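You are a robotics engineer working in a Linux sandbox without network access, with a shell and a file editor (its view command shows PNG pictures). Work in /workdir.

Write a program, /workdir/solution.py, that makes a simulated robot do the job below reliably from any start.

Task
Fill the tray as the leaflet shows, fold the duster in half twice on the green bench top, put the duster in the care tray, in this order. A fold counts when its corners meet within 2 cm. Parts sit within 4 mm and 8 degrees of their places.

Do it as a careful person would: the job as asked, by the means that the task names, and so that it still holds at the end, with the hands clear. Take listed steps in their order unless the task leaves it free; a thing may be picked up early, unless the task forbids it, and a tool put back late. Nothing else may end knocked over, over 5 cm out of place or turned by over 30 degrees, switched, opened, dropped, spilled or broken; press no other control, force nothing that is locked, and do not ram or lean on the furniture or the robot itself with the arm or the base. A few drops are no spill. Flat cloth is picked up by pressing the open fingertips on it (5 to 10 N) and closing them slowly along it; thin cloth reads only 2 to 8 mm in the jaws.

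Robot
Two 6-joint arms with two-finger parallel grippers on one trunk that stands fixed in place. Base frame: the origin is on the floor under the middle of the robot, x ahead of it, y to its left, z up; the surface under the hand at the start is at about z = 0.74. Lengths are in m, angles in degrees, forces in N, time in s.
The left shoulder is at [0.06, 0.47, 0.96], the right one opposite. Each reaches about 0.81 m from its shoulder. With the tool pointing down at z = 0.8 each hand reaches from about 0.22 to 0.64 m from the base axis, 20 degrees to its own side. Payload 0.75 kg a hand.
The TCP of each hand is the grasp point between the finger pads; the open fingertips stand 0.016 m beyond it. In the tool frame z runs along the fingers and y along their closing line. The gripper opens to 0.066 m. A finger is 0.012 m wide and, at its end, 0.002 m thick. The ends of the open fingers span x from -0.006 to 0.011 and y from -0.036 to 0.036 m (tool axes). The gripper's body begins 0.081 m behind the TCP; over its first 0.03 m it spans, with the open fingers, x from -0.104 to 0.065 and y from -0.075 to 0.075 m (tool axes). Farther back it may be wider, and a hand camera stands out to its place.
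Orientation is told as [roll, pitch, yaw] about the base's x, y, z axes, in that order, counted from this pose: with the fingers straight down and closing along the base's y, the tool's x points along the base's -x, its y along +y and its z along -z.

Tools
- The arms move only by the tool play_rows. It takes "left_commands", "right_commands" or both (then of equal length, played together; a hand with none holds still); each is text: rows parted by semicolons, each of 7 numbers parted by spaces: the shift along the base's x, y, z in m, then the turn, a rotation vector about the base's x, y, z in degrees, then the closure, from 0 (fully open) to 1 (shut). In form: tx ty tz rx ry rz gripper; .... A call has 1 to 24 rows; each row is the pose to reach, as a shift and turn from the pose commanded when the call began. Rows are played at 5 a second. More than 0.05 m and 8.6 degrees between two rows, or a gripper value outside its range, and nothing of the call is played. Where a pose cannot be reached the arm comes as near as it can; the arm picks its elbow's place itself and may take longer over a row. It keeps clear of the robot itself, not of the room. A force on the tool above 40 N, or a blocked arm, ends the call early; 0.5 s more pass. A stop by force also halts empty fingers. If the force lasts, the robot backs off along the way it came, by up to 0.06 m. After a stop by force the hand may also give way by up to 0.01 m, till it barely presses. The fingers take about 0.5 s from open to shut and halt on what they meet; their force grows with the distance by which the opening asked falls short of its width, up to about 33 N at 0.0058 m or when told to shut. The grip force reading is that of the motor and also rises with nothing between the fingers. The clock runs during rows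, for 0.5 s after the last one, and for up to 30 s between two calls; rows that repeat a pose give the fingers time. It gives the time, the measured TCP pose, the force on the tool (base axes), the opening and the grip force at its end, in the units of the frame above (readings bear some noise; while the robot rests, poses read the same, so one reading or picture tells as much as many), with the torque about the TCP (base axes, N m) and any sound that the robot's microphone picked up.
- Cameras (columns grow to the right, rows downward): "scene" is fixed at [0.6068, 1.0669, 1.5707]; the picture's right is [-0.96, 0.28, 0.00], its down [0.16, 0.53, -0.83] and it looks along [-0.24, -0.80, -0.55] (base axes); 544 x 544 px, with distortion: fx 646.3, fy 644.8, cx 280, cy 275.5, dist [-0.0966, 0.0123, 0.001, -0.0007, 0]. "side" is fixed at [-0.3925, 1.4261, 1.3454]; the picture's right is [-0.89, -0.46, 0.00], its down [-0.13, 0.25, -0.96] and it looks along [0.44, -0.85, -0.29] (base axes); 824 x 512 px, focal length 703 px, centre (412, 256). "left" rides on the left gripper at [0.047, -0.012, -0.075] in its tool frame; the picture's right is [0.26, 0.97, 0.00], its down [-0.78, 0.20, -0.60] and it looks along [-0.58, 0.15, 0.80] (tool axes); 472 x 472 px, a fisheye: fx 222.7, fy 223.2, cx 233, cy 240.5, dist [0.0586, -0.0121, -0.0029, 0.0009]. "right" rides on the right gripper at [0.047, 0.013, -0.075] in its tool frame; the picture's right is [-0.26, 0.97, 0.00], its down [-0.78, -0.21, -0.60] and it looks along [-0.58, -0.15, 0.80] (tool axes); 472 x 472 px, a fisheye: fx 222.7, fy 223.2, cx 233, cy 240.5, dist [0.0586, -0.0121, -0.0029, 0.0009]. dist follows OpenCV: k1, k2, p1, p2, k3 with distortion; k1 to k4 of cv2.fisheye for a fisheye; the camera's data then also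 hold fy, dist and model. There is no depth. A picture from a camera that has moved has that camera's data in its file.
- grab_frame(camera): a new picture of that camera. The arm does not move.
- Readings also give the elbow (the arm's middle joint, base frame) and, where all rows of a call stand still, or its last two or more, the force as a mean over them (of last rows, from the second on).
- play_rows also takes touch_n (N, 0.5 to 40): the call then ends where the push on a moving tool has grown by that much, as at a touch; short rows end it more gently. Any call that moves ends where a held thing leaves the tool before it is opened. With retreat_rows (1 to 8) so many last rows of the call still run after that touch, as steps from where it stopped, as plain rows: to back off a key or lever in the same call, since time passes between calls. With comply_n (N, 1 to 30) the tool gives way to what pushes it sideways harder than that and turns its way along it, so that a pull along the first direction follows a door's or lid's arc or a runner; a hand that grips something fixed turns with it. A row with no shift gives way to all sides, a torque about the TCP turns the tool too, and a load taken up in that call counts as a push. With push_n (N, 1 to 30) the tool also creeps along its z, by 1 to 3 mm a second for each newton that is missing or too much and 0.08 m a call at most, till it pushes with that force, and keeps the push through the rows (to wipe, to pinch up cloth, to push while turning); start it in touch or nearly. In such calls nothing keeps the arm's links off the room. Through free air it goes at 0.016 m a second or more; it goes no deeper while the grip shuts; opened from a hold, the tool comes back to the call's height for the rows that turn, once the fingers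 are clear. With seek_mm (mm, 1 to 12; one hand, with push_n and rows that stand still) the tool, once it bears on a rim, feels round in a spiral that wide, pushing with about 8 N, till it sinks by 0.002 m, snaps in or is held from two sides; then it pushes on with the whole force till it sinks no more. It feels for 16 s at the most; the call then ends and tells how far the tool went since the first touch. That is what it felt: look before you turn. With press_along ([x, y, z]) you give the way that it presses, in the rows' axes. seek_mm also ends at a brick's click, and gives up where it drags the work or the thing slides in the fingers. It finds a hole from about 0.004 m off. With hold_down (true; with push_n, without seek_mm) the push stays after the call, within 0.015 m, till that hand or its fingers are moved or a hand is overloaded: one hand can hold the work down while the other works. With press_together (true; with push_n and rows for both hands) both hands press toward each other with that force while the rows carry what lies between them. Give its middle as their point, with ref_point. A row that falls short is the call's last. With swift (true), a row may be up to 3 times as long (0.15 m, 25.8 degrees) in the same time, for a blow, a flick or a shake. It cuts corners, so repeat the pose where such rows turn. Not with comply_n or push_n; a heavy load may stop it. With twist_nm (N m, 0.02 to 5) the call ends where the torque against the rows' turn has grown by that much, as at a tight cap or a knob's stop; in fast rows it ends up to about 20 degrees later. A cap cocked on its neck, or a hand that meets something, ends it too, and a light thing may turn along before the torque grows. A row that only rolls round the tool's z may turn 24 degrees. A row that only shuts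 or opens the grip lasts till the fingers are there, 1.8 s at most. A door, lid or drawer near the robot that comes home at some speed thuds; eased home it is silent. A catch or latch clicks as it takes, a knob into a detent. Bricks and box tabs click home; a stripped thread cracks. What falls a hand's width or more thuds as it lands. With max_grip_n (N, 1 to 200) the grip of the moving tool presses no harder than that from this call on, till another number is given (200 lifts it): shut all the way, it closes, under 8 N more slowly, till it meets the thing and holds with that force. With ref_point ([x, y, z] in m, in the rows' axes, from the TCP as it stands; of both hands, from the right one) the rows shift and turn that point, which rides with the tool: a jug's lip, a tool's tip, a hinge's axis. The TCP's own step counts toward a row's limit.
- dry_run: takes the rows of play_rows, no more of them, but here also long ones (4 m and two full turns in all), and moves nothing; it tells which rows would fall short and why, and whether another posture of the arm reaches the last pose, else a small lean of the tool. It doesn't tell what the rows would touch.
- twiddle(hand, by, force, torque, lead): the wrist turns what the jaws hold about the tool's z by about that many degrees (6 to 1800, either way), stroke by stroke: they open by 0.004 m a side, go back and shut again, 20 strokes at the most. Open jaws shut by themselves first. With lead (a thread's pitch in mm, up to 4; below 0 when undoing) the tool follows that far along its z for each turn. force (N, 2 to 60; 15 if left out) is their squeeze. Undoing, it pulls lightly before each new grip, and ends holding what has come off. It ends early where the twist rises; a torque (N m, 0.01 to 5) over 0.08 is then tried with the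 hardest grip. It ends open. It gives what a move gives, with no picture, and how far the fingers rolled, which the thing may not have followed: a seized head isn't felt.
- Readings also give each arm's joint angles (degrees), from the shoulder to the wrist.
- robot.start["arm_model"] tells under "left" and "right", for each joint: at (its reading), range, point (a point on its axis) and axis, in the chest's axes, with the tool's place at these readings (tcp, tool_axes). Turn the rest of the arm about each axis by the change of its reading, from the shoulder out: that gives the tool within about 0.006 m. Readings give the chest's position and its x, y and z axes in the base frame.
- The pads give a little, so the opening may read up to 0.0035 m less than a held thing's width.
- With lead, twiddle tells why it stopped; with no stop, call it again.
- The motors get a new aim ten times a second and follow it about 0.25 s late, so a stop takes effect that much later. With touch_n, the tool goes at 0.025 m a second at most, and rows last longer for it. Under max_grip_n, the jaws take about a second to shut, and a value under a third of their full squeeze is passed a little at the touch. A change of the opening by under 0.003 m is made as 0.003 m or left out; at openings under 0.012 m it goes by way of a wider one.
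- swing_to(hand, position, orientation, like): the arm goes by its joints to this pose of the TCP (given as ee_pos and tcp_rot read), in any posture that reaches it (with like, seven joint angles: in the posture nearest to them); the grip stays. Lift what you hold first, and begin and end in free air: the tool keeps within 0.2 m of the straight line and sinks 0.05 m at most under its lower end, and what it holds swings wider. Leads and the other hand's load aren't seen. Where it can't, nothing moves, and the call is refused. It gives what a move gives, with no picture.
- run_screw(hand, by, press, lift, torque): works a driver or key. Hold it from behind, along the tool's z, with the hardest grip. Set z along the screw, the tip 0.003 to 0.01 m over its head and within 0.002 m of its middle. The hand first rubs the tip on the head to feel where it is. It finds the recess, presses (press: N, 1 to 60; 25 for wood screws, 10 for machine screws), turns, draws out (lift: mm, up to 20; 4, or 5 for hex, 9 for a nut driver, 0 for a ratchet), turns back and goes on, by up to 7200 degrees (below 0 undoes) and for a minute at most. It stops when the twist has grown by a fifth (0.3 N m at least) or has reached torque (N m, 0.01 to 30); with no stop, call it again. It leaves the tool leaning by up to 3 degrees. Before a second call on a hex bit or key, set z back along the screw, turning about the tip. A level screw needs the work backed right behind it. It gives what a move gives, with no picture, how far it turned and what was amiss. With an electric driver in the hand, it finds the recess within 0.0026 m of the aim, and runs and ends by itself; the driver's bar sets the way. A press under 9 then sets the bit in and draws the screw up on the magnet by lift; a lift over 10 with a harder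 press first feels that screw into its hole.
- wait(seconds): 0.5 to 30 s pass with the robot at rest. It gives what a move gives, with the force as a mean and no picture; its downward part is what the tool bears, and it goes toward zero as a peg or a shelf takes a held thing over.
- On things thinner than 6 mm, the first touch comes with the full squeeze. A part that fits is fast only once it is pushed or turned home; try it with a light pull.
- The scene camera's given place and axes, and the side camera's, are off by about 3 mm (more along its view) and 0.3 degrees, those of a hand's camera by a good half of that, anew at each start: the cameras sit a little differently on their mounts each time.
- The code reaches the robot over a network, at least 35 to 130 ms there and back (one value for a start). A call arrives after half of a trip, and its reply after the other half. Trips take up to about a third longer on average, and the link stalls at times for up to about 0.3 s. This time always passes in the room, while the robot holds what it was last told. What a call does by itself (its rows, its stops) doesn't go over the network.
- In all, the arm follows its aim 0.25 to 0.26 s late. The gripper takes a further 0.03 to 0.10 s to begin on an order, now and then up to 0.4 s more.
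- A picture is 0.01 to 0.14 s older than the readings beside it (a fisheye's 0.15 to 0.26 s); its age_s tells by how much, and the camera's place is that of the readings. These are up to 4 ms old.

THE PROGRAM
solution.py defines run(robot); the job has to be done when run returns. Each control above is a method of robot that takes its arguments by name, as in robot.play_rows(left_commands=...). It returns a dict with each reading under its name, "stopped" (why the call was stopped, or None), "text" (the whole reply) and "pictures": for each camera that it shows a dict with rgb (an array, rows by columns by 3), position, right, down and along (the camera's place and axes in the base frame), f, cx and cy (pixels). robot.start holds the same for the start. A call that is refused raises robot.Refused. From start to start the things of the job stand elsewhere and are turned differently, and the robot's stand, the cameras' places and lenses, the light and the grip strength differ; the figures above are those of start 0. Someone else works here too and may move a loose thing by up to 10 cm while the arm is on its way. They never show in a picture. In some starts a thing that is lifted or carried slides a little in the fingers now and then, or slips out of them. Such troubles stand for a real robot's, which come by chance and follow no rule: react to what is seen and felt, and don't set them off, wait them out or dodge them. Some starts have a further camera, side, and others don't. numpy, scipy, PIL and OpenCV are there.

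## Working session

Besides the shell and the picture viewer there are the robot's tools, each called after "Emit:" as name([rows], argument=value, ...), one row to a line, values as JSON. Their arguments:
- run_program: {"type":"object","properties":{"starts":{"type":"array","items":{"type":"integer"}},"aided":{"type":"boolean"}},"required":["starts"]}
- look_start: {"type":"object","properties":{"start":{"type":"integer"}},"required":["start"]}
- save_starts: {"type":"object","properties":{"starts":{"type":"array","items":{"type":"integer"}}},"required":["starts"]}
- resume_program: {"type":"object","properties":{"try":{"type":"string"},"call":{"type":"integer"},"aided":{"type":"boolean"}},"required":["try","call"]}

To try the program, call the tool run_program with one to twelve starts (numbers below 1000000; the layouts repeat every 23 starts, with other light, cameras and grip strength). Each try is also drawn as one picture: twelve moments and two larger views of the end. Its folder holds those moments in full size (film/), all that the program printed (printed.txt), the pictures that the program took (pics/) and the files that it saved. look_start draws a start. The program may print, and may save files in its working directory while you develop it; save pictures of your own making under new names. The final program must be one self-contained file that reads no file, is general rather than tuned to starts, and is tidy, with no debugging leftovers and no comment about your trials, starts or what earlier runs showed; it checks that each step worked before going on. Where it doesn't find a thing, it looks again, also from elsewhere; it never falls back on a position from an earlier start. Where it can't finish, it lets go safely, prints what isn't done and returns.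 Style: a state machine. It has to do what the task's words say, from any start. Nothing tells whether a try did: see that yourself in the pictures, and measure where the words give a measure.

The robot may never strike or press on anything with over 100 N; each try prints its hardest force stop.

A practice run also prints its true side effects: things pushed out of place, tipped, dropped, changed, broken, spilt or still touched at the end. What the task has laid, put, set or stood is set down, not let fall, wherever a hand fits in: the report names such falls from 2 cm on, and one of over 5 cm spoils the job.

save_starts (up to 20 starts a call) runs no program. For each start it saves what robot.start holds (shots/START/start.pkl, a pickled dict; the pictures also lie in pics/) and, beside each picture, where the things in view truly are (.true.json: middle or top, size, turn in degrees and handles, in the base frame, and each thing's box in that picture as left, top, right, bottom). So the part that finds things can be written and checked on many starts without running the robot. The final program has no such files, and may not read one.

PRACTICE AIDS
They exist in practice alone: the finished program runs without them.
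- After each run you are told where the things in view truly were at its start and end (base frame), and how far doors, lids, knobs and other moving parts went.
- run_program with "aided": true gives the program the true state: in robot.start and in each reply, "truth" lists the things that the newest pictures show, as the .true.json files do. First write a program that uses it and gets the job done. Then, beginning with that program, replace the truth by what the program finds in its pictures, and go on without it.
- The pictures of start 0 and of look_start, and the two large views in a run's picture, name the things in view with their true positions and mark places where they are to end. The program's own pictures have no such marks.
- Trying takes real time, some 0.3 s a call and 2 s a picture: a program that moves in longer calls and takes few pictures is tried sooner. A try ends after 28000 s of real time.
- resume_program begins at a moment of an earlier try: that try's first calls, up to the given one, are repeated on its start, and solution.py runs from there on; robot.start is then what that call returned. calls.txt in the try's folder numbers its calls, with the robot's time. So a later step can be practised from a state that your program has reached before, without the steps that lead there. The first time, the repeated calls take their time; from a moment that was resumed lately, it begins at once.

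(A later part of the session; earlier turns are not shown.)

```bash
cd /workdir; cat src/s4b_handling.py; cat src/s3b_outline.py
```

```text
# ---------------------------------------------------------------- hands on cloth

FINGERTIPS = pose([0.0035, 0, TIP])   # the point between the fingers' ends, in the tool's frame
DOWN = [0, 0, -1]


def fingertips(arm):
    return (arm.pose @ FINGERTIPS)[:3, 3]


def over(spot, yaw, lean=0.0, toward=None):
    """The TCP pose that has the fingertips at this spot."""
    return tool(spot, yaw, lean, toward) @ inverse(FINGERTIPS)


def clash(one, other):
    """Whether the grippers' bodies would touch in these two poses."""
    low, high = np.array([-0.104, -0.075, -0.14]), np.array([0.065, 0.075, -0.081])
    box = np.stack(np.meshgrid(*np.linspace(low, high, 6).T), axis=-1).reshape(-1, 3)
    points = apply(inverse(one) @ other, box)
    return bool(((points > low - 0.01) & (points < high + 0.01)).all(axis=1).any())


class Handling:
    """The ways in which the fingers work on cloth that lies on the bench."""

    PUSH = 10

    def __init__(self, body):
        self.body = body

    def press(self, hands, opening, push=PUSH):
        """Sets the fingertips on the cloth, both hands at once so that neither drags it from under the other."""
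        body = self.body
        body.go({arm: [raised(arm.pose, 0.08), (shifted(hand, UP * 0.06), opening), shifted(hand, UP * 0.03)]
                 for arm, hand in hands.items()}, rest=1)
        for arm, hand in hands.items():
            body.come_down(arm, shifted(hand, UP * 0.016), within=0.0012, tries=4)
        body.shift({arm: [UP * (hand[2, 3] - arm.pos[2]) * share for share in (0.3, 0.6, 0.8, 1)] for arm, hand in hands.items()})
        self.level(hands, push)

    def level(self, arms, push):
        """Rolls each pressing hand till the torque shows that its two fingers share the load."""
        def roll(arm):
            return np.degrees(np.arcsin(arm.pose[2, 1]))

        axes = {arm: unit(np.cross(arm.pose[:3, 1], UP)) for arm in arms}
        steps = {arm: np.clip(-roll(arm), -8, 8) for arm in arms}
        for _ in range(8):
            self.body.shift({arm: [np.r_[0, 0, 0, axes[arm] * steps[arm]]] * 3 for arm in arms}, push_n=push, press_along=DOWN)
            pressing = {arm: arm.force[2] > push - 3 for arm in arms}
            for arm in arms:
                uneven = -(arm.torque @ axes[arm]) / (max(arm.force[2], 3) * (arm.width / 2 + 0.003))
                side = np.sign(uneven) * (abs(uneven) > 0.4 and pressing[arm] and arm.width > 0.025)
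                steps[arm] = -side * np.clip(side * roll(arm), 0.3, 8)
            if all(pressing.values()) and not any(steps.values()):
                break

    def stroke(self, arms, opening, push, drift=None):
        """Takes the fingers slowly to an opening while they press; each hand may drift by some step meanwhile."""
        for _ in range(3):
            count = int(max(abs(opening - arm.width) for arm in arms) / 0.008) + 1
            rows = {arm: [(shifted(arm.reading, share * (drift[arm] if drift else 0)), arm.width + share * (opening - arm.width))
                          for share in np.r_[np.arange(1, count + 1) / count, 1]] for arm in arms}
            if not self.body.play(rows, push_n=push, press_along=DOWN):
                break
            drift = None

    def pinch(self, hands, opening, push=PUSH, neat=False):
        """Gathers a ridge of cloth between the fingers and lifts it a little. A neat ridge is a single, thin one."""
        self.press(hands, opening, push)
        self.stroke(hands, 0, push)
        for _ in range(2 * neat):
            if all(arm.width < 0.004 for arm in hands):
                break
            self.stroke(hands, opening, push)
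            self.stroke(hands, 0, push)
        self.lift(hands, 0.03)
        if not all(self.holds(arm) for arm in hands):
            raise Setback("the fingers missed the duster")

    def lift(self, arms, height):
        self.body.shift({arm: [UP * h for h in np.linspace(0, height, int(height / 0.02) + 2)[1:]] for arm in arms})

    @staticmethod
    def holds(arm):
        return 0.0005 < arm.width < 0.025

    def carry(self, paths, **options):
        self.body.go(paths, **{"step": 0.02, "rest": 1, **options})
        if not all(self.holds(arm) for arm in paths):
            raise Setback("the duster slipped out of the fingers")

    def stretch(self, most):
        """Draws the hands apart till the cloth between them is taut, or to the most it can be; gives the span then."""
        left, right = self.body.arms
        for _ in range(5):
            across = fingertips(left) - fingertips(right)
            slack = most - dist(across, 0)
            if slack < 0.003 or (right.force - left.force) @ unit(across) > 15:
                break
            steps = np.outer(np.linspace(0, slack / 2 + 0.001, int(slack / 0.016) + 3)[1:], unit(across))
            self.body.shift({left: steps, right: -steps}, touch_n=7)
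        return dist(fingertips(left), fingertips(right))

    def release(self, arms, opening=0.04, away=np.zeros(3)):
        """Opens the fingers and takes them up; on the way they may tip the ridge over that they held."""
        self.body.grip({arm: opening for arm in arms}, rest=2)
        self.body.shift({arm: [UP * h + away * min(h, 0.03) for h in (0.008, 0.016, 0.028, 0.05, 0.08)] for arm in arms})

    def set_on(self, hands):
        """Sets the shut fingertips on the cloth."""
        body = self.body
        body.go({arm: [raised(arm.pose, 0.1), (shifted(hand, UP * 0.06), 0.004), shifted(hand, UP * 0.015)] for arm, hand in hands.items()}, rest=1)
        if len(hands) == 1:
            body.come_down(*next((arm, shifted(hand, UP * 0.012)) for arm, hand in hands.items()), within=0.0015, tries=3)
        body.shift({arm: [(hand[:3, 3] - arm.pos) * share for share in (0.5, 1)] for arm, hand in hands.items()})
        body.shift({arm: [np.zeros(3)] * 5 for arm in hands}, push_n=8, press_along=DOWN)

    def draw_apart(self, hands, length):
        """Draws the cloth longer between the fingertips of both hands."""
        one, other = hands
        self.set_on(hands)
        across = fingertips(one) - fingertips(other)
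        for _ in range(4):
            slack = length + dist(across, 0) - dist(fingertips(one), fingertips(other))
            if slack < 0.002:
                break
            steps = np.outer([0.3, 0.6, 1, 1], unit(across) * slack / 2)
            self.body.shift({one: steps, other: -steps}, push_n=8, press_along=DOWN)
        self.lift(hands, 0.06)

    def nudge(self, arm, hand, step):
        """Shifts the cloth under one hand's fingertips by a small step."""
        self.set_on({arm: hand})
        goal = fingertips(arm) + step
        for _ in range(4):
            miss = (goal - fingertips(arm)) * [1, 1, 0]
            if dist(miss, 0) < 0.003:
                break
            self.body.shift({arm: np.outer([0.3, 0.6, 1, 1], miss)}, push_n=8, press_along=DOWN)
        self.lift([arm], 0.06)

    def slide(self, arm, middle, target, turned):
        """Shifts and turns lying cloth under the open fingertips."""
        self.press({arm: over(middle, arm.azimuth(middle) - turned / 2, 24)}, FULL_OPEN)
        goal = nudged(arm.pose, np.r_[(target - fingertips(arm))[:2], 0, 0, 0, turned])
        for _ in range(6):
            miss = offset(arm.pose, goal) * [1, 1, 0, 0, 0, 1]
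            if dist(miss[:2], 0) < 0.012 and abs(miss[5]) < 5:
                break
            share = 1 / max(1, abs(miss[5]) / 45, dist(miss[:2], 0) / 0.12)
            self.body.move({arm: [nudged(arm.pose, miss * share * s) for s in (0.33, 0.67, 1)]}, step=0.012, swing=5, push_n=self.PUSH, press_along=DOWN)
            self.level([arm], self.PUSH)
        self.lift([arm], 0.06)


# ---------------------------------------------------------------- the duster as it lies

SIDE = 0.288                      # the duster's side


class Tip:
    """A point of the outline that may be one of the duster's corners."""

    def __init__(self, ring, index):
        around = np.roll(ring, -index, axis=0)
        self.index, self.pos = index, at(around[0])
        self.angles = [wrap(heading(around[-n] - around[0]) - heading(around[n] - around[0]) - 180) + 180 for n in (6, 12, 25)]
        self.inward = heading(unit(around[15] - around[0]) + unit(around[-15] - around[0]))
        self.bent = sum(from_line(side, side[0], side[-1]).max() for side in (around[3:30], around[-30:-3]))
        near, middle, _ = self.angles
        self.odds = np.exp(-(max(near - 105, 0) / 25) ** 2 - (max(middle - 97, 0) / 20) ** 2) / (1 + (self.bent / 0.012) ** 2)


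class Outline:
    """The duster's outline, put together from pictures. Its ring runs anticlockwise."""

    STEP, FIRST = 0.002, np.array([0.14, -0.7])
    GRID = np.stack(np.meshgrid(np.arange(0.14, 0.82, STEP), np.arange(-0.7, 0.66, STEP), [BENCH_Z + 0.002]), axis=-1)[:, :, 0]

    def __init__(self, pictures, floor=0.0):
        sums, weights = np.zeros(self.GRID.shape), np.full(self.GRID.shape[:2], 1e-9)
        for picture in pictures:
            pixels = picture.pixels(self.GRID + UP * floor)
            weight = sample(picture.open, pixels) * (0.3 / np.linalg.norm(self.GRID - picture.pos, axis=2)) ** 6
            likes = np.dstack([picture.like(COLOUR[name]) for name in ("cloth", "bench", "wood")])
            sums, weights = sums + weight[..., None] * sample(likes, pixels), weights + weight
        cloth, bench, wood = np.moveaxis(sums, 2, 0) / weights
        votes = cloth - np.maximum(np.maximum(bench, wood), 0.25)
        self.known = weights > 0.01
        mask = np.uint8((votes > 0) & self.known)
        contours, _ = cv2.findContours(cv2.morphologyEx(mask, cv2.MORPH_CLOSE, np.ones((3, 3))), cv2.RETR_EXTERNAL, cv2.CHAIN_APPROX_NONE)
        contour = max(contours, key=cv2.contourArea, default=np.zeros((1, 1, 2), np.int32))
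        self.area = cv2.contourArea(contour) * self.STEP ** 2
        self.found = self.area > 0.006
        if self.found:
            self.mask = cv2.drawContours(0 * mask, [contour], 0, 1, -1)
            self.middle = at(self.GRID[self.mask > 0].mean(axis=0))
            self.unseen = self.GRID[(cv2.dilate(self.mask, np.ones((5, 5))) > 0) & ~self.known]
            self.ring = self.trace(contour[:, 0] if cv2.contourArea(contour, True) > 0 else contour[::-1, 0], votes)
            self.corners, self.stray = self.quad()
            self.points = np.array([at(self.ring[(self.ring @ (c - self.middle)[:2]).argmax()]) for c in self.corners])
            self.sides = np.linalg.norm(self.points - np.roll(self.points, -1, axis=0), axis=1)
            self.diagonals = np.linalg.norm(self.points[:2] - self.points[2:], axis=1)

    def trace(self, cells, votes):
        """Evenly spaced points along the line where the votes change sign."""
        votes = cv2.GaussianBlur(votes.astype(np.float32), (0, 0), 0.7)
        field, points = np.dstack([votes, *np.gradient(votes)[::-1]]), cells.astype(float)
        for _ in range(2):
            vote, slope = np.split(sample(field, points), [1], axis=1)
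            points -= np.clip(vote * slope / ((slope ** 2).sum(axis=1, keepdims=True) + 0.01), -0.6, 0.6)
        points = sum(np.roll(points, n, axis=0) for n in (-1, 0, 0, 1)) / 4 * self.STEP + self.FIRST
        run = np.cumsum(np.linalg.norm(points - np.roll(points, 1, axis=0), axis=1))
        return np.stack([np.interp(np.arange(0, run[-1], self.STEP), run, c, period=run[-1]) for c in points.T], axis=1)

    def tips(self):
        ahead, behind = (np.roll(self.ring, n, axis=0) - self.ring for n in (-8, 8))
        sharp = (unit(ahead) * unit(behind)).sum(axis=1) - 2 * (ahead[:, 0] * behind[:, 1] < ahead[:, 1] * behind[:, 0])
        peak = sharp >= np.max([np.roll(sharp, n) for n in range(-10, 11)], axis=0)
        return [Tip(self.ring, i) for i in np.flatnonzero(peak & (sharp > -0.87))]

    def bow(self, one, other):
        """How far the outline strays from a straight line between two tips."""
        ring, steps = np.roll(self.ring, -one.index, axis=0), (other.index - one.index) % len(self.ring)
        return min(from_line(part, ring[0], ring[steps]).max() for part in (ring[:steps + 1], ring[steps:]))

    def quad(self):
        """Four corners that span the outline, anticlockwise, and how far the outline strays from their sides."""
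        corners = cv2.boxPoints(cv2.minAreaRect(self.ring.astype(np.float32))).astype(float)
        corners = corners[np.argsort([heading(c - self.middle[:2]) for c in corners])]
        for _ in range(3):
            away = np.array([from_line(self.ring, a, b) for a, b in zip(corners, np.roll(corners, -1, axis=0))])
            lines = []
            for i in range(4):
                own = self.ring[away.argmin(axis=0) == i]
                if len(own) < 10:
                    return np.array([at(c) for c in corners]), 1.0
                dx, dy, x, y = cv2.fitLine(own.astype(np.float32), cv2.DIST_L1, 0, 1e-4, 1e-3)[:, 0]
                lines.append(np.cross([x, y, 1], [x + dx, y + dy, 1]))
            meets = np.cross(np.roll(lines, 1, axis=0), lines)
            corners = meets[:, :2] / (meets[:, 2:] + 1e-12)
        return np.array([at(c) for c in corners]), float(away.min(axis=0).max())

    def side(self, facing):
        """The ends of the side that faces nearest to a heading."""
        ends = zip(self.corners, np.roll(self.corners, -1, axis=0))
        return min(ends, key=lambda side: abs(wrap(heading(side[1] - side[0]) - 90 - facing)))

    def misfit(self, length, breadth):
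        """How far the four sides and the diagonals are from those of a rectangle."""
        sides = np.linalg.norm(self.corners - np.roll(self.corners, 1, axis=0), axis=1)
        skew = abs(dist(*self.corners[::2]) - dist(*self.corners[1::2])) / 2
        return max(skew, min(np.abs(np.roll(sides, n) - [length, breadth] * 2).max() for n in (0, 1)))

    def stack(self, facing):
        """For the twice folded duster, whose last crease faces a heading: the outermost of the four corners,
        the step from there to where it belongs, and the breadth of the open end."""
        start, end = self.side(facing + 90)
        frame = pose(end, turn(UP * heading(start - end)))
        x, y = (local := (self.ring - frame[:2, 3]) @ frame[:2, :2]).T
        near = local[(x < 0.05) & (y > -0.06)]
        inner, outer = (near[(near @ along(way)[:2]).argmax()] for way in (110, 160))
        length = np.median(x[(x > 0.1) & (np.abs(y + 0.035) < 0.015)]) - outer[0]
        step = inner - outer if dist(inner, outer) > 0.011 else max(0.0, length - 0.147) * np.array([1, 0.3])
        return apply(frame, np.r_[outer, 0]), frame[:3, :2] @ step, -y[x < outer[0] + 0.06].min()

    def measure(self, start, end):
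        """A side that should run from start to end: the frame at its true middle, with x along it and y inward."""
        half, frame = dist(start, end) / 2, pose((start + end) / 2, turn(UP * heading(end - start)))
        x, y = ((self.ring - frame[:2, 3]) @ frame[:2, :2]).T
        ends = [x[(np.abs(x - sign * half) < 0.022) & (np.abs(y - 0.027) < 0.015)] for sign in (-1, 1)]
        flanks = [y[(np.abs(x - place) < 0.018) & (np.abs(y) < 0.022)] for place in (0.028 - half, 0, half - 0.028)]
        if min(map(len, ends + flanks)) < 8:
            return None
        first, middle, last = map(np.median, flanks)
        return frame @ pose([sum(map(np.median, ends)) / 2, middle, 0], turn(UP * heading([2 * half - 0.056, last - first])))
```

```bash
cd /workdir; cat src/s1_core.py src/s2_body.py
```

```text
from enum import Enum, auto

import cv2
import numpy as np
from scipy.spatial.transform import Rotation

BENCH_Z = 0.74
FULL_OPEN = 0.066
TIP = 0.016                       # the fingertips stand this far beyond the TCP
UP = np.array([0.0, 0.0, 1.0])
FINGERS_DOWN = np.diag([-1.0, 1.0, -1.0])


class Setback(Exception):
    """A step did not work; the state machine decides what comes next."""


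# ---------------------------------------------------------------- geometry

def unit(v):
    v = np.asarray(v, float)
    return v / (np.linalg.norm(v, axis=-1, keepdims=True) + 1e-12)


def dist(a, b):
    return float(np.linalg.norm(np.subtract(a, b)))


def heading(v):
    return float(np.degrees(np.arctan2(v[1], v[0])))


def along(angle):
    return np.array([np.cos(np.radians(angle)), np.sin(np.radians(angle)), 0.0])


def wrap(angle, period=360):
    return (angle + period / 2) % period - period / 2


def at(xy, height=0.0):
    """The point so high above the bench."""
    return np.array([xy[0], xy[1], BENCH_Z + height])


def turn(vector):
    return Rotation.from_rotvec(vector, degrees=True).as_matrix()


def turn_vector(rot):
    return Rotation.from_matrix(rot).as_rotvec(degrees=True)


def pose(pos, rot=np.eye(3)):
    frame = np.eye(4)
    frame[:3, :3], frame[:3, 3] = rot, pos
    return frame


def apply(frame, points):
    return np.asarray(points) @ frame[:3, :3].T + frame[:3, 3]


def inverse(frame):
    return pose(-frame[:3, :3].T @ frame[:3, 3], frame[:3, :3].T)


def shifted(frame, shift):
    return pose(frame[:3, 3] + shift, frame[:3, :3])


def raised(frame, height):
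    """The frame, lifted if it is lower than so much above the bench."""
    return shifted(frame, UP * max(0.0, BENCH_Z + height - frame[2, 3]))


def tilt(frame):
    return float(np.degrees(np.arccos(np.clip(frame[2, 2], -1, 1))))


def from_line(points, start, end):
    """How far these points are from a stretch of line."""
    run = np.subtract(end, start)
    share = np.clip((points - start) @ run / (run @ run + 1e-12), 0, 1)
    return np.linalg.norm(points - start - share[..., None] * run, axis=-1)


def nudged(frame, step):
    """The frame shifted (m) and turned about its own origin (degrees)."""
    return pose(frame[:3, 3] + step[:3], turn(step[3:]) @ frame[:3, :3])


def offset(start, end):
    """The step that nudges start into end."""
    return np.r_[end[:3, 3] - start[:3, 3], turn_vector(end[:3, :3] @ start[:3, :3].T)]


def tool(pos, yaw=0.0, lean=0.0, toward=None):
    """A TCP pose with the fingers down, their tips leaning toward a heading."""
    axis = along((yaw if toward is None else toward) - 90)
    return pose(pos, turn(lean * axis) @ turn(yaw * UP) @ FINGERS_DOWN)


# ---------------------------------------------------------------- the arms

class Arm:
    """Kinematics of one arm, with a model of how the true hand lies off its readings.

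    The model's terms: six joint offsets, four sags under gravity, an offset of the tool and one of the shoulder."""

    JOINTS = [0, 1, 3, 4, 5, 6]
    LONGEST = 0.582               # from shoulder to wrist, with some bend left in the elbow
    SPREAD = np.array([1.3, 1.0, 1.0, 4.0, 2.0, 2.5] + [1.2] * 4
                      + [0.003] * 3 + [0.3, 0.3, 0.5] + [0.002] * 3 + [0.3] * 3)

    def __init__(self, side, start):
        model = start["arm_model"][side]
        chest = pose(start["chest position"], np.array(start["chest axes"]).T)
        self.side = side
        self.axis = unit(np.array(model["axis"])[self.JOINTS] @ chest[:3, :3].T)
        self.point = apply(chest, np.array(model["point"])[self.JOINTS])
        self.zero = np.array(model["at"])[self.JOINTS]
        self.range = np.array(model["range"])[self.JOINTS]
        self.home = chest @ pose(model["tcp"], Rotation.from_matrix(np.array(model["tool_axes"]).T).as_matrix())
        self.shoulder = self.point[1]
        self.errors = np.zeros(len(self.SPREAD))
        self.camera_shift = np.zeros(3)
        self.bench_tone = None    # the bench's colour in this hand's camera
        self.aim_width = start[side + "_gripper_width"]
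        self.read(start)

    def read(self, reply):
        side = self.side
        rot = Rotation.from_euler("xyz", reply[side + "_tcp_rot"], degrees=True).as_matrix()
        self.reading = pose(reply[side + "_ee_pos"], rot @ FINGERS_DOWN)
        self.joints = np.array(reply[side + "_joint angles"])[self.JOINTS]
        self.width = reply[side + "_gripper_width"]
        self.force = np.array(reply[side + "_ft_force"])
        self.torque = np.array(reply[side + "_torque"])

    def chain(self, joints):
        """The TCP pose, and each joint's axis and a point on it."""
        rot, shift, axes, points = np.eye(3), np.zeros(3), [], []
        for axis, point, step in zip(self.axis, self.point, turn(self.axis * (joints - self.zero)[:, None])):
            axes.append(rot @ axis)
            points.append(rot @ point + shift)
            shift = shift + rot @ (point - step @ point)
            rot = rot @ step
        return pose(shift, rot) @ self.home, np.array(axes), np.array(points)

    @staticmethod
    def jacobian(tcp, axes, points):
        return np.vstack([np.radians(np.cross(axes, tcp[:3, 3] - points)).T, axes.T])

    def correction(self, joints):
        """The transform from read to true poses in this posture, and its slope by the model's terms."""
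        tcp, axes, points = self.chain(joints)
        e = self.errors
        lever = np.einsum("ij,ij->i", np.cross(tcp[:3, 3] - points[1:5], -UP), axes[1:5])
        true, axes, points = self.chain(joints + e[:6] + np.r_[0, e[6:10] * lever, 0])
        stand = pose(self.shoulder + e[16:19], turn(e[19:])) @ pose(-self.shoulder)
        true = stand @ true @ pose(e[10:13], turn(e[13:16]))
        by_joint = self.jacobian(true, axes, points)
        by_stand = np.eye(6)
        by_stand[:3, 3:] = np.radians(np.cross(np.eye(3), true[:3, 3] - self.shoulder)).T
        slope = np.hstack([by_joint, by_joint[:, 1:5] * lever, np.kron(np.eye(2), true[:3, :3]), by_stand])
        return true @ inverse(tcp), slope

    @property
    def pose(self):
        return self.correction(self.joints)[0] @ self.reading

    @property
    def pos(self):
        return self.pose[:3, 3]

    def solve(self, target, joints):
        """Joint angles for a read pose, found from a nearby posture."""
        for _ in range(25):
            tcp, axes, points = self.chain(joints)
            weight = np.array([200.0] * 3 + [1.0] * 3)
            miss = offset(tcp, target) * weight
            if np.abs(miss).max() < 0.02:
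                break
            slope = self.jacobian(tcp, axes, points) * weight[:, None]
            step = np.linalg.solve(slope.T @ slope + 1e-3 * np.eye(6), slope.T @ miss)
            joints = joints + step * min(1, 25 / np.abs(step).max())
        return joints

    def as_read(self, target, joints):
        """The reading at which the hand truly stands at target, and the joint angles there."""
        aim = target
        for _ in range(2):
            joints = self.solve(aim, joints)
            aim = inverse(self.correction(joints)[0]) @ target
        return aim, joints

    def azimuth(self, pos):
        return heading(np.subtract(pos[:2], self.shoulder[:2]))

    def stretch(self, target):
        """How far the wrist is from the shoulder."""
        return dist(apply(target, [0, 0, -0.2]), self.shoulder)

    def reaches(self, target):
        return self.stretch(target) < self.LONGEST

    def bends_to(self, target):
        """Whether the joints get to a pose near the present one, with some of their range to spare."""
        joints = self.as_read(target, self.joints)[1]
        return bool((np.abs(joints - self.range.mean(axis=1)) < np.ptp(self.range, axis=1) / 2 - 2).all())


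# ---------------------------------------------------------------- pictures

def sample(image, pixels):
    if not pixels.size:
        return np.zeros(pixels.shape[:-1] + image.shape[2:], image.dtype)
    flat = np.asarray(pixels, np.float32).reshape(len(pixels), -1, 2)
    return cv2.remap(image, flat, None, cv2.INTER_LINEAR).reshape(pixels.shape[:-1] + image.shape[2:])


class Fit:
    """A thing's pose as a picture shows it. root and rest are the picture's evidence: |root @ step - rest| is least."""

    def __init__(self, shape, frame, root, rest, found, share):
        self.shape, self.frame, self.root, self.rest, self.found, self.share = shape, frame, root, rest, found, share
        self.rate = 0.0

    @property
    def pos(self):
        return self.frame[:3, 3]

    def good(self, share=0.55, found=20):
        return self.share >= share and self.found >= found


class Picture:
    """A fisheye picture of a hand camera. Its frame has x to the right, y down and z along the view."""

    def __init__(self, shot, arm):
        self.rgb = shot["rgb"].astype(np.float32)
        self.focal = np.array([shot["f"], shot["fy"]])
        self.middle = np.array([shot["cx"], shot["cy"]])
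        self.bend = np.array(shot["dist"], float)
        axes = Rotation.from_matrix(np.array([shot["right"], shot["down"], shot["along"]]).T).as_matrix()
        self.mount = shifted(inverse(arm.reading) @ pose(shot["position"], axes), arm.camera_shift)
        self.arm, self.reading, self.joints, self.width = arm, arm.reading, arm.joints, arm.width
        self.place(arm.pose)
        self.tones = self.colour_tones()
        self.maps = {}
        self.open = np.zeros(self.rgb.shape[:2], np.uint8)
        cv2.circle(self.open, tuple(self.middle.astype(int)), int(1.15 * self.focal[0]), 1, -1)
        self.open[int(0.88 * len(self.open)):] = self.open[:3] = self.open[:, :3] = self.open[:, -3:] = 0
        self.whole = self.open.copy()
        fingers = Fingers(self.width)
        for points in fingers.both(fingers.WEDGE) + fingers.both(fingers.KNUCKLE):
            self.hide(apply(self.hand, points))
        self.clear = self.open.copy()

    def colour_tones(self):
        logs = np.log(cv2.GaussianBlur(self.rgb, (0, 0), 0.8) + 8)
        tones = np.dstack([logs[..., 0] - logs[..., 1], logs[..., 2] - logs[..., 1], logs[..., 1]])
        few = tones[::4, ::4].reshape(-1, 3)
        green = few[(few[:, 0] < -0.1) & (few[:, 1] < 0.03) & (few[:, 1] > -0.35) & (few[:, 2] > 4.2)]
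        if len(green) > 1500 or (self.arm.bench_tone is None and len(green)):
            self.arm.bench_tone = np.r_[np.median(green[:, :2], axis=0), np.percentile(green[:, 2], 70)].astype(np.float32)
        return tones if self.arm.bench_tone is None else tones - self.arm.bench_tone

    def like(self, colour):
        if colour not in self.maps:
            self.maps[colour] = likeness(self.tones, colour)
        return self.maps[colour]

    def place(self, hand):
        """Takes the picture as made with the TCP at this pose."""
        self.hand = hand
        self.frame = hand @ self.mount
        self.pos = self.frame[:3, 3]

    def stretch(self, angle):
        return np.polyval(np.r_[self.bend[::-1], 1.0], angle * angle)

    def pixels(self, points):
        q = (np.asarray(points) - self.pos) @ self.frame[:3, :3]
        side = np.hypot(q[..., 0], q[..., 1]) + 1e-12
        angle = np.minimum(np.arctan2(side, q[..., 2]), 1.6)
        return q[..., :2] * (angle * self.stretch(angle) / side)[..., None] * self.focal + self.middle

    def rays(self, pixels):
        m = (np.asarray(pixels, float) - self.middle) / self.focal
        angle = radius = np.linalg.norm(m, axis=-1) + 1e-12
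        for _ in range(5):
            angle = radius / self.stretch(angle)
        q = np.concatenate([m * (np.sin(angle) / radius)[..., None], np.cos(angle)[..., None]], axis=-1)
        return q @ self.frame[:3, :3].T

    def ground(self, pixels, height=0.0):
        """Where these pixels' rays are so high above the bench."""
        rays = self.rays(pixels)
        return self.pos + rays * ((BENCH_Z + height - self.pos[2]) / np.minimum(rays[..., 2], -0.05))[..., None]

    def hide(self, points):
        """Leaves out of account what the convex hull of these points covers."""
        way = unit(points - self.pos)
        view = unit(way.mean(axis=0))
        side = unit(np.cross(view, self.frame[:3, 0] + [0, 0, 0.1]))
        flat = way @ np.array([side, np.cross(view, side)]).T / np.maximum(way @ view, 0.05)[:, None]
        hull = points[cv2.convexHull(flat.astype(np.float32), returnPoints=False)[:, 0]]
        outline = hull[:, None] + (np.roll(hull, -1, axis=0) - hull)[:, None] * np.linspace(0, 1, 8)[:, None]
        outline = [self.pixels(outline.reshape(-1, 3)).round().astype(np.int32)]
        cv2.fillPoly(self.open, outline, 0)
        cv2.polylines(self.open, outline, True, 0, 5)

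    def sees(self, points):
        return sample(self.open, self.pixels(np.atleast_2d(points))) > 0

    def match(self, edges, reach, mask):
        """Looks for each edge within reach (px) of where it should be: its pixel, its normal and whether it is there."""
        pixels = self.pixels(edges.points)
        tangent = unit(self.pixels(edges.points + 1e-4 * edges.tangents) - pixels)
        normal = tangent[:, ::-1] * [1, -1]
        normal *= np.sign(((self.pixels(edges.points + 1e-4 * edges.across) - pixels) * normal).sum(1))[:, None]
        steps = np.arange(-reach - 3.5, reach + 3.6, 0.5)
        line = pixels[:, None] + steps[:, None] * normal[:, None]
        profile = sum(sample(self.rgb, line + side * tangent[:, None]) for side in (-1, 0, 1)) / 3
        change = np.linalg.norm(profile[:, 7:-3] - profile[:, 3:-7], axis=2)
        tones, clear, steps = sample(self.tones, line), sample(mask, line) > 0, steps[5:-5]
        before, after = tones[:, :-10], tones[:, 10:]
        known = (edges.after != ANY)[:, None]
        fitting = likeness(before, edges.before[:, None]) * np.where(
            known, likeness(after, edges.after[:, None]), 1 - 0.8 * likeness(after, edges.before[:, None]))
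        peak = (change >= np.roll(change, 1, axis=1)) & (change >= np.roll(change, -1, axis=1))
        score = np.minimum(change, 20 + 0.2 * change) * (0.15 + fitting) * peak * clear[:, 5:-5] * np.exp(-0.5 * (steps / reach) ** 2)
        best = score[:, 2:-2].argmax(axis=1) + 2
        rows, near = np.arange(len(best))[:, None], best[:, None] + np.arange(-2, 3)
        weight = change[rows, near] - change[rows, near].min(axis=1, keepdims=True) + 1e-6
        shift = (weight * steps[near]).sum(axis=1) / weight.sum(axis=1)
        return pixels + shift[:, None] * normal, normal, score[rows[:, 0], best] > 3.5

    def fit(self, shape, guess, spread, reaches=(4, 3, 2), mask=None):
        """Lays the shape's edges on the picture's. spread: how far off the guess may be, in its own axes."""
        mask = self.open if mask is None else mask
        frame, spread = guess, np.array(spread, float)
        prior = np.kron(np.eye(2), guess[:3, :3].T) / spread[:, None]
        for reach in reaches:
            edges = shape.edges(apply(inverse(frame), self.pos))
< truncated lines 348-391 >
...te = self.rate(part, fit.frame, np.zeros((1, 3)), max(0.0015, 2 * dist(fit.pos, self.pos) / self.focal[0]))[0]
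        return fit

    def search(self, part, stances, where, slack):
        """All parts of a kind that the picture shows, best first.

        stances: the poses to try, at x = y = 0; where: tells for points on the bench whether to look there."""
        rows, columns = np.nonzero(((self.like(part.key_colour) > 0.4) & (self.open > 0))[::2, ::2])
        candidates = []
        for stance in stances:
            key = apply(stance, UP * part.key_height)
            seeds = self.ground(np.c_[columns, rows] * 2, key[2] - BENCH_Z)[:, :2] - key[:2]
            seeds = seeds[where(seeds)]
            tiles = np.floor(seeds / 0.05)
            for tile in np.unique(tiles, axis=0):
                some = seeds[(tiles == tile).all(axis=1)]
                low, high = some.min(axis=0) - 0.008, some.max(axis=0) + 0.008
                frame = shifted(stance, np.r_[(low + high) / 2, 0])
                margin = max(0.002, 2 * dist(frame[:3, 3], self.pos) / self.focal[0])
                grid = np.stack(np.meshgrid(*(np.arange(-h, h, margin) for h in (high - low) / 2), [0.0]), axis=-1).reshape(-1, 3)
                rates = self.rate(part, frame, grid, margin)
                candidates.append((rates.max(), shifted(frame, grid[rates.argmax()])))
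        fits = []
        for rate, frame in sorted(candidates, key=lambda c: -c[0])[:8]:
            middle = apply(frame, UP * part.height / 2)
            if rate > 0.7 * part.least and all(dist(middle, apply(f.frame, UP * part.height / 2)) > 1.8 * part.radius for f in fits):
                fit = self.fit_part(part, frame, slack)
                if fit.good(0.45) and fit.rate > part.least:
                    fits.append(fit)
        return sorted(fits, key=lambda f: -f.rate * f.share)

    def scan(self, shape, frames, reach, step):
        """The best rated pose of a large shape, among these frames shifted by up to reach in x and y."""
        grid = np.stack(np.meshgrid(*(np.arange(-r, r + 1e-6, step) for r in reach), [0.0]), axis=-1).reshape(-1, 3)
        rates = np.array([self.rate(shape, frame, grid, step) for frame in frames])
        which, where = np.unravel_index(rates.argmax(), rates.shape)
        return shifted(frames[which], grid[where])

    def fit_tray(self, guess):
        """The tray, if it is at the guess or was only pushed a little."""
        fit = self.fit(TRAY, guess, [0.005, 0.005, 0.0015, 0.5, 0.5, 2], (8, 5, 3, 2))
        if not fit.good(0.75, 35):
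            rough = self.scan(TRAY, [nudged(guess, np.r_[np.zeros(5), yaw]) for yaw in (-3, 0, 3)], (0.024, 0.024), 0.003)
            fit = self.fit(TRAY, rough, [0.005, 0.005, 0.003, 1, 1, 2], (8, 5, 3, 2))
        return fit if fit.good(0.7, 35) else None

    def find_tray(self):
        rows, columns = np.nonzero(((self.like(COLOUR["wood"]) > 0.5) & (self.open > 0))[::4, ::4])
        spots = self.ground(np.c_[columns, rows] * 4, 0.01)
        spots = spots[(spots[:, 0] > 0.25) & (spots[:, 0] < 0.62) & (np.abs(spots[:, 1] - self.pos[1]) < 0.4)]
        if len(spots) < 60:
            return None
        frames = [pose(at(np.median(spots, axis=0)), turn(UP * yaw)) for yaw in range(-24, 25, 6)]
        rough = self.scan(TRAY, frames, (0.14, 0.14), 0.014)
        rough = self.scan(TRAY, [nudged(rough, np.r_[np.zeros(5), yaw]) for yaw in (-4, -2, 0, 2, 4)], (0.018, 0.018), 0.006)
        fit = self.fit(TRAY, rough, [0.01, 0.01, 0.01, 4, 4, 3], (10, 8, 6, 4, 3, 2))
        return fit if fit.good(0.6, 50) else None

    def find_bench_edge(self):
        """The x of the bench's front edge, abreast of the camera; None if it doesn't show."""
        frames = [pose(at((0.25, self.pos[1])), turn(UP * yaw)) for yaw in range(-12, 13, 2)]
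        fit = self.fit(BENCH, self.scan(BENCH, frames, (0.12, 0), 0.005), [0.01, 1e-4, 1e-4, 0.01, 0.01, 3], (6, 4, 2))
        return fit.pos[0] if fit.good(0.6, 30) else None


# ---------------------------------------------------------------- calibration

class Mark:
    """A thing at rest on the bench."""

    def __init__(self, shape, frame):
        self.shape = shape
        self.frame = pose(at(frame[:3, 3]), turn(UP * heading(frame[:3, 0])))
        self.first = self.frame
        self.quality = 0.0

    @property
    def pos(self):
        return self.frame[:3, 3]


class Atlas:
    """Fits the arms' models and the things' places together, so that all pictures of resting things agree."""

    JITTER = np.array([0.0007] * 3 + [0.15] * 3)     # what the arms' models leave unexplained
    GATE = 30

    def __init__(self, arms):
        self.arms = arms
        self.terms = len(Arm.SPREAD)
        self.marks, self.views = [], []
        self.doubt = np.diag(np.tile(Arm.SPREAD, 2) ** 2)

    def hand(self, view):
        correction, slope = view["arm"].correction(view["joints"])
        return correction @ view["reading"], slope

    def evidence(self, view, sightings):
        """For each sighting: its misses, and their slopes by all unknowns and by the hand's pose."""
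        hand, by_terms = self.hand(view)
        camera = hand @ view["mount"]
        first = self.terms * self.arms.index(view["arm"])
        for mark, seen, root, rest in sightings:
            seen, root = camera @ seen, root @ np.kron(np.eye(2), camera[:3, :3].T)
            by_hand = -root.copy()
            by_hand[:, 3:] -= root[:, :3] @ np.radians(np.cross(np.eye(3), seen[:3, 3] - hand[:3, 3])).T
            slope = np.zeros((6, len(self.doubt)))
            slope[:, first:first + self.terms] = by_hand @ by_terms
            place = 2 * self.terms + 3 * self.marks.index(mark)
            slope[:, place:place + 3] = root[:, [0, 1, 5]]
            yield root @ offset(seen, mark.frame) - rest, slope, by_hand * self.JITTER

    def solve(self, rounds):
        for _ in range(rounds):
            loose = [[0.1, 0.1, 0.01 if isinstance(mark.shape, Round) else 10] for mark in self.marks]
            spread = np.concatenate([Arm.SPREAD] * 2 + loose)
            state = np.concatenate([arm.errors for arm in self.arms] + [offset(m.first, m.frame)[[0, 1, 5]] for m in self.marks])
            normal, pull = np.diag(1 / spread ** 2), -state / spread ** 2
            for view in self.views:
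                if view["sightings"]:
                    miss, slope, jitter = (np.concatenate(c) for c in zip(*self.evidence(view, view["sightings"])))
                    weight = np.linalg.inv(np.diag(np.repeat(view["distrust"], 6)) + jitter @ jitter.T)
                    normal, pull = normal + slope.T @ weight @ slope, pull - slope.T @ weight @ miss
                    view["last"] = miss, slope, weight
            self.doubt = np.linalg.inv(normal)
            step = self.doubt @ pull
            for view in self.views:
                if view["sightings"]:
                    miss, slope, weight = view["last"]
                    left = (weight @ (miss + slope @ step)).reshape(-1, 6) * np.array(view["distrust"])[:, None]
                    view["distrust"] = list(1 + (left ** 2).sum(axis=1) / 6)
            for i, arm in enumerate(self.arms):
                arm.errors = arm.errors + step[i * self.terms:(i + 1) * self.terms]
            for mark, (x, y, yaw) in zip(self.marks, step[2 * self.terms:].reshape(-1, 3)):
                mark.frame = nudged(mark.frame, np.array([x, y, 0, 0, 0, yaw]))

    def surprise(self, view, sighting):
        miss, slope, jitter = next(self.evidence(view, [sighting]))
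        return miss @ np.linalg.solve(np.eye(6) + jitter @ jitter.T + slope @ self.doubt @ slope.T, miss)

    def add(self, picture, fits, known):
        """Takes in a picture's fits and gives the mark of each: one of the known ones, or a new one.

        The picture and the fits are moved to where the models now put them."""
        view = dict(arm=picture.arm, joints=picture.joints, reading=picture.reading, mount=picture.mount, sightings=[], distrust=[])
        self.views.append(view)
        to_camera, axes = inverse(picture.frame), np.kron(np.eye(2), picture.frame[:3, :3])
        marks = {}
        for batch in ([f for f in fits if f.shape is not STICK], [f for f in fits if f.shape is STICK]):
            for fit in batch:
                seen = (to_camera @ fit.frame, fit.root @ axes, fit.rest)
                rated = [(self.surprise(view, (m, *seen)), m) for m in known if m.shape is fit.shape and m not in marks.values()]
                surprise, mark = min(rated, key=lambda r: r[0], default=(np.inf, None))
                if surprise > self.GATE:
                    mark = Mark(fit.shape, self.hand(view)[0] @ picture.mount @ seen[0])
                    self.marks.append(mark)
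                    self.doubt = np.pad(self.doubt, (0, 3))
                mark.quality, marks[fit] = max(mark.quality, fit.rate * fit.share), mark
                view["sightings"].append((mark, *seen))
                view["distrust"].append(1.0)
            if batch:
                self.solve(3 if len(self.views) < 12 else 1)
        picture.place(self.hand(view)[0])
        for fit in fits:
            fit.frame = picture.frame @ to_camera @ fit.frame
        return [marks[fit] for fit in fits]


# ---------------------------------------------------------------- motion

class Body:
    """Moves both arms. All poses are true ones, as far as the arms' models know them."""

    def __init__(self, robot):
        self.robot = robot
        self.left, self.right = Arm("left", robot.start), Arm("right", robot.start)
        self.arms = (self.left, self.right)

    def call(self, control, **arguments):
        try:
            reply = getattr(self.robot, control)(**arguments)
        except self.robot.Refused as refusal:
            raise Setback(f"{control} was refused: {refusal}")
        if "left_ee_pos" in reply:
            for arm in self.arms:
                arm.read(reply)
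        return reply

    def picture(self, arm):
        return Picture(self.call("grab_frame", camera=arm.side)["pictures"][arm.side], arm)

    def play(self, rows, **options):
        """Plays rows of (read pose, opening) for each arm; tells why they ended early, if they did."""
        origin = {arm: arm.reading for arm in rows}
        for first in range(0, len(next(iter(rows.values()))), 24):
            commands = {}
            for arm, steps in rows.items():
                steps = steps[first:first + 24]
                numbers = [np.r_[offset(origin[arm], frame), np.clip(1 - width / FULL_OPEN, 0, 1)] for frame, width in steps]
                commands[arm.side + "_commands"] = ";".join(" ".join(f"{x:.5f}" for x in row) for row in numbers)
                origin[arm], arm.aim_width = steps[-1]
            reply = self.call("play_rows", **commands, **options)
            short = [f"{key}: {why}" for key, why in reply.items() if "out of reach" in key]
            if reply["stopped"] or short:
                return reply["stopped"] or short[0]
        return None

    def move(self, paths, step=0.04, swing=8.0, rest=0, **options):
        """Takes each arm through its waypoints, all in step. A waypoint is a pose, or a pose and an opening."""
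        legs = {}
        for arm, waypoints in paths.items():
            joints, width, legs[arm] = arm.joints, arm.aim_width, [(arm.reading, arm.aim_width)]
            for waypoint in waypoints:
                target, width = waypoint if isinstance(waypoint, tuple) else (waypoint, width)
                frame, joints = arm.as_read(target, joints)
                legs[arm].append((frame, width))
        rows = {arm: [] for arm in paths}
        for i in range(len(next(iter(paths.values())))):
            steps = {arm: offset(legs[arm][i][0], legs[arm][i + 1][0]) for arm in paths}
            count = int(max(max(dist(s[:3], 0) / step, dist(s[3:], 0) / swing) for s in steps.values())) + 1
            for arm in paths:
                (frame, width), last_width = legs[arm][i], legs[arm][i + 1][1]
                for share in np.arange(1, count + 1) / count:
                    rows[arm].append((nudged(frame, share * steps[arm]), width + share * (last_width - width)))
        return self.play({arm: steps + steps[-1:] * rest for arm, steps in rows.items()}, **options)

    def go(self, paths, **options):
        """A move that has to come to its end."""
        stop = self.move(paths, **options)
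        if stop:
            raise Setback(stop)

    def shift(self, steps, **options):
        """Plays steps as they are, counted from the present command."""
        return self.play({arm: [(nudged(arm.reading, np.r_[step, 0, 0, 0][:6]), arm.aim_width) for step in rows]
                          for arm, rows in steps.items()}, **options)

    def grip(self, widths, rest=1, **options):
        return self.play({arm: [(arm.reading, width)] * (1 + rest) for arm, width in widths.items()}, **options)

    def travel(self, arm, target, width=FULL_OPEN, level=0.145):
        """Takes an empty hand up, across and down."""
        self.go({arm: [raised(arm.pose, level), (raised(target, level), width), target]}, rest=1)

    def park(self, arm):
        """Takes a hand out of the other one's way."""
        side = np.sign(arm.shoulder[1])
        place = tool(at((0.33, 0.47 * side), 0.24))
        if dist(arm.pos, place[:3, 3]) > 0.05:
            self.travel(arm, place)

    def other(self, arm):
        return self.left if arm is self.right else self.right

    def can_reach(self, arm, target):
        step = offset(arm.reading, arm.as_read(target, arm.joints)[0])
        row = " ".join(f"{x:.5f}" for x in np.r_[step, 1 - arm.aim_width / FULL_OPEN])
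        return "every row is in reach" in self.call("dry_run", **{arm.side + "_commands": row})

    def come_down(self, arm, target, within=0.0008, tries=6):
        """Comes to the target from above, and again till it is hit.

        Friction leaves the same rest each time if every joint comes from the same side."""
        out = along(arm.azimuth(arm.pos))
        aside = np.r_[0.006 * out + 0.006 * np.cross(UP, out), -2.5 * out + 3 * UP]
        for attempt in range(tries):
            miss = offset(arm.pose, target)
            if attempt and dist(miss[:2], 0) < within + 0.0001 * attempt and abs(miss[2]) < 0.0025:
                break
            miss = offset(arm.reading, arm.as_read(target, arm.joints)[0]) * (0.8 if attempt > 1 else 1)
            course = [(0.6, 0.024), (1, 0.036), (1, 0.036), (0.6, 0.03), (0.25, 0.024), (0, 0.018), (0, 0.012), (0, 0.008), (0, 0.004), (0, 0)]
            first = max(1, int(np.ceil(max(dist(miss[:3], 0) / 0.02, dist(miss[3:], 0) / 4))))
            rows = [np.r_[0, 0, rise, 0, 0, 0] + aside * share + miss for share, rise in course]
            stop = self.shift({arm: [rows[0] * (i + 1) / first for i in range(first)] + rows[1:]})
            if stop:
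                raise Setback(stop)
```

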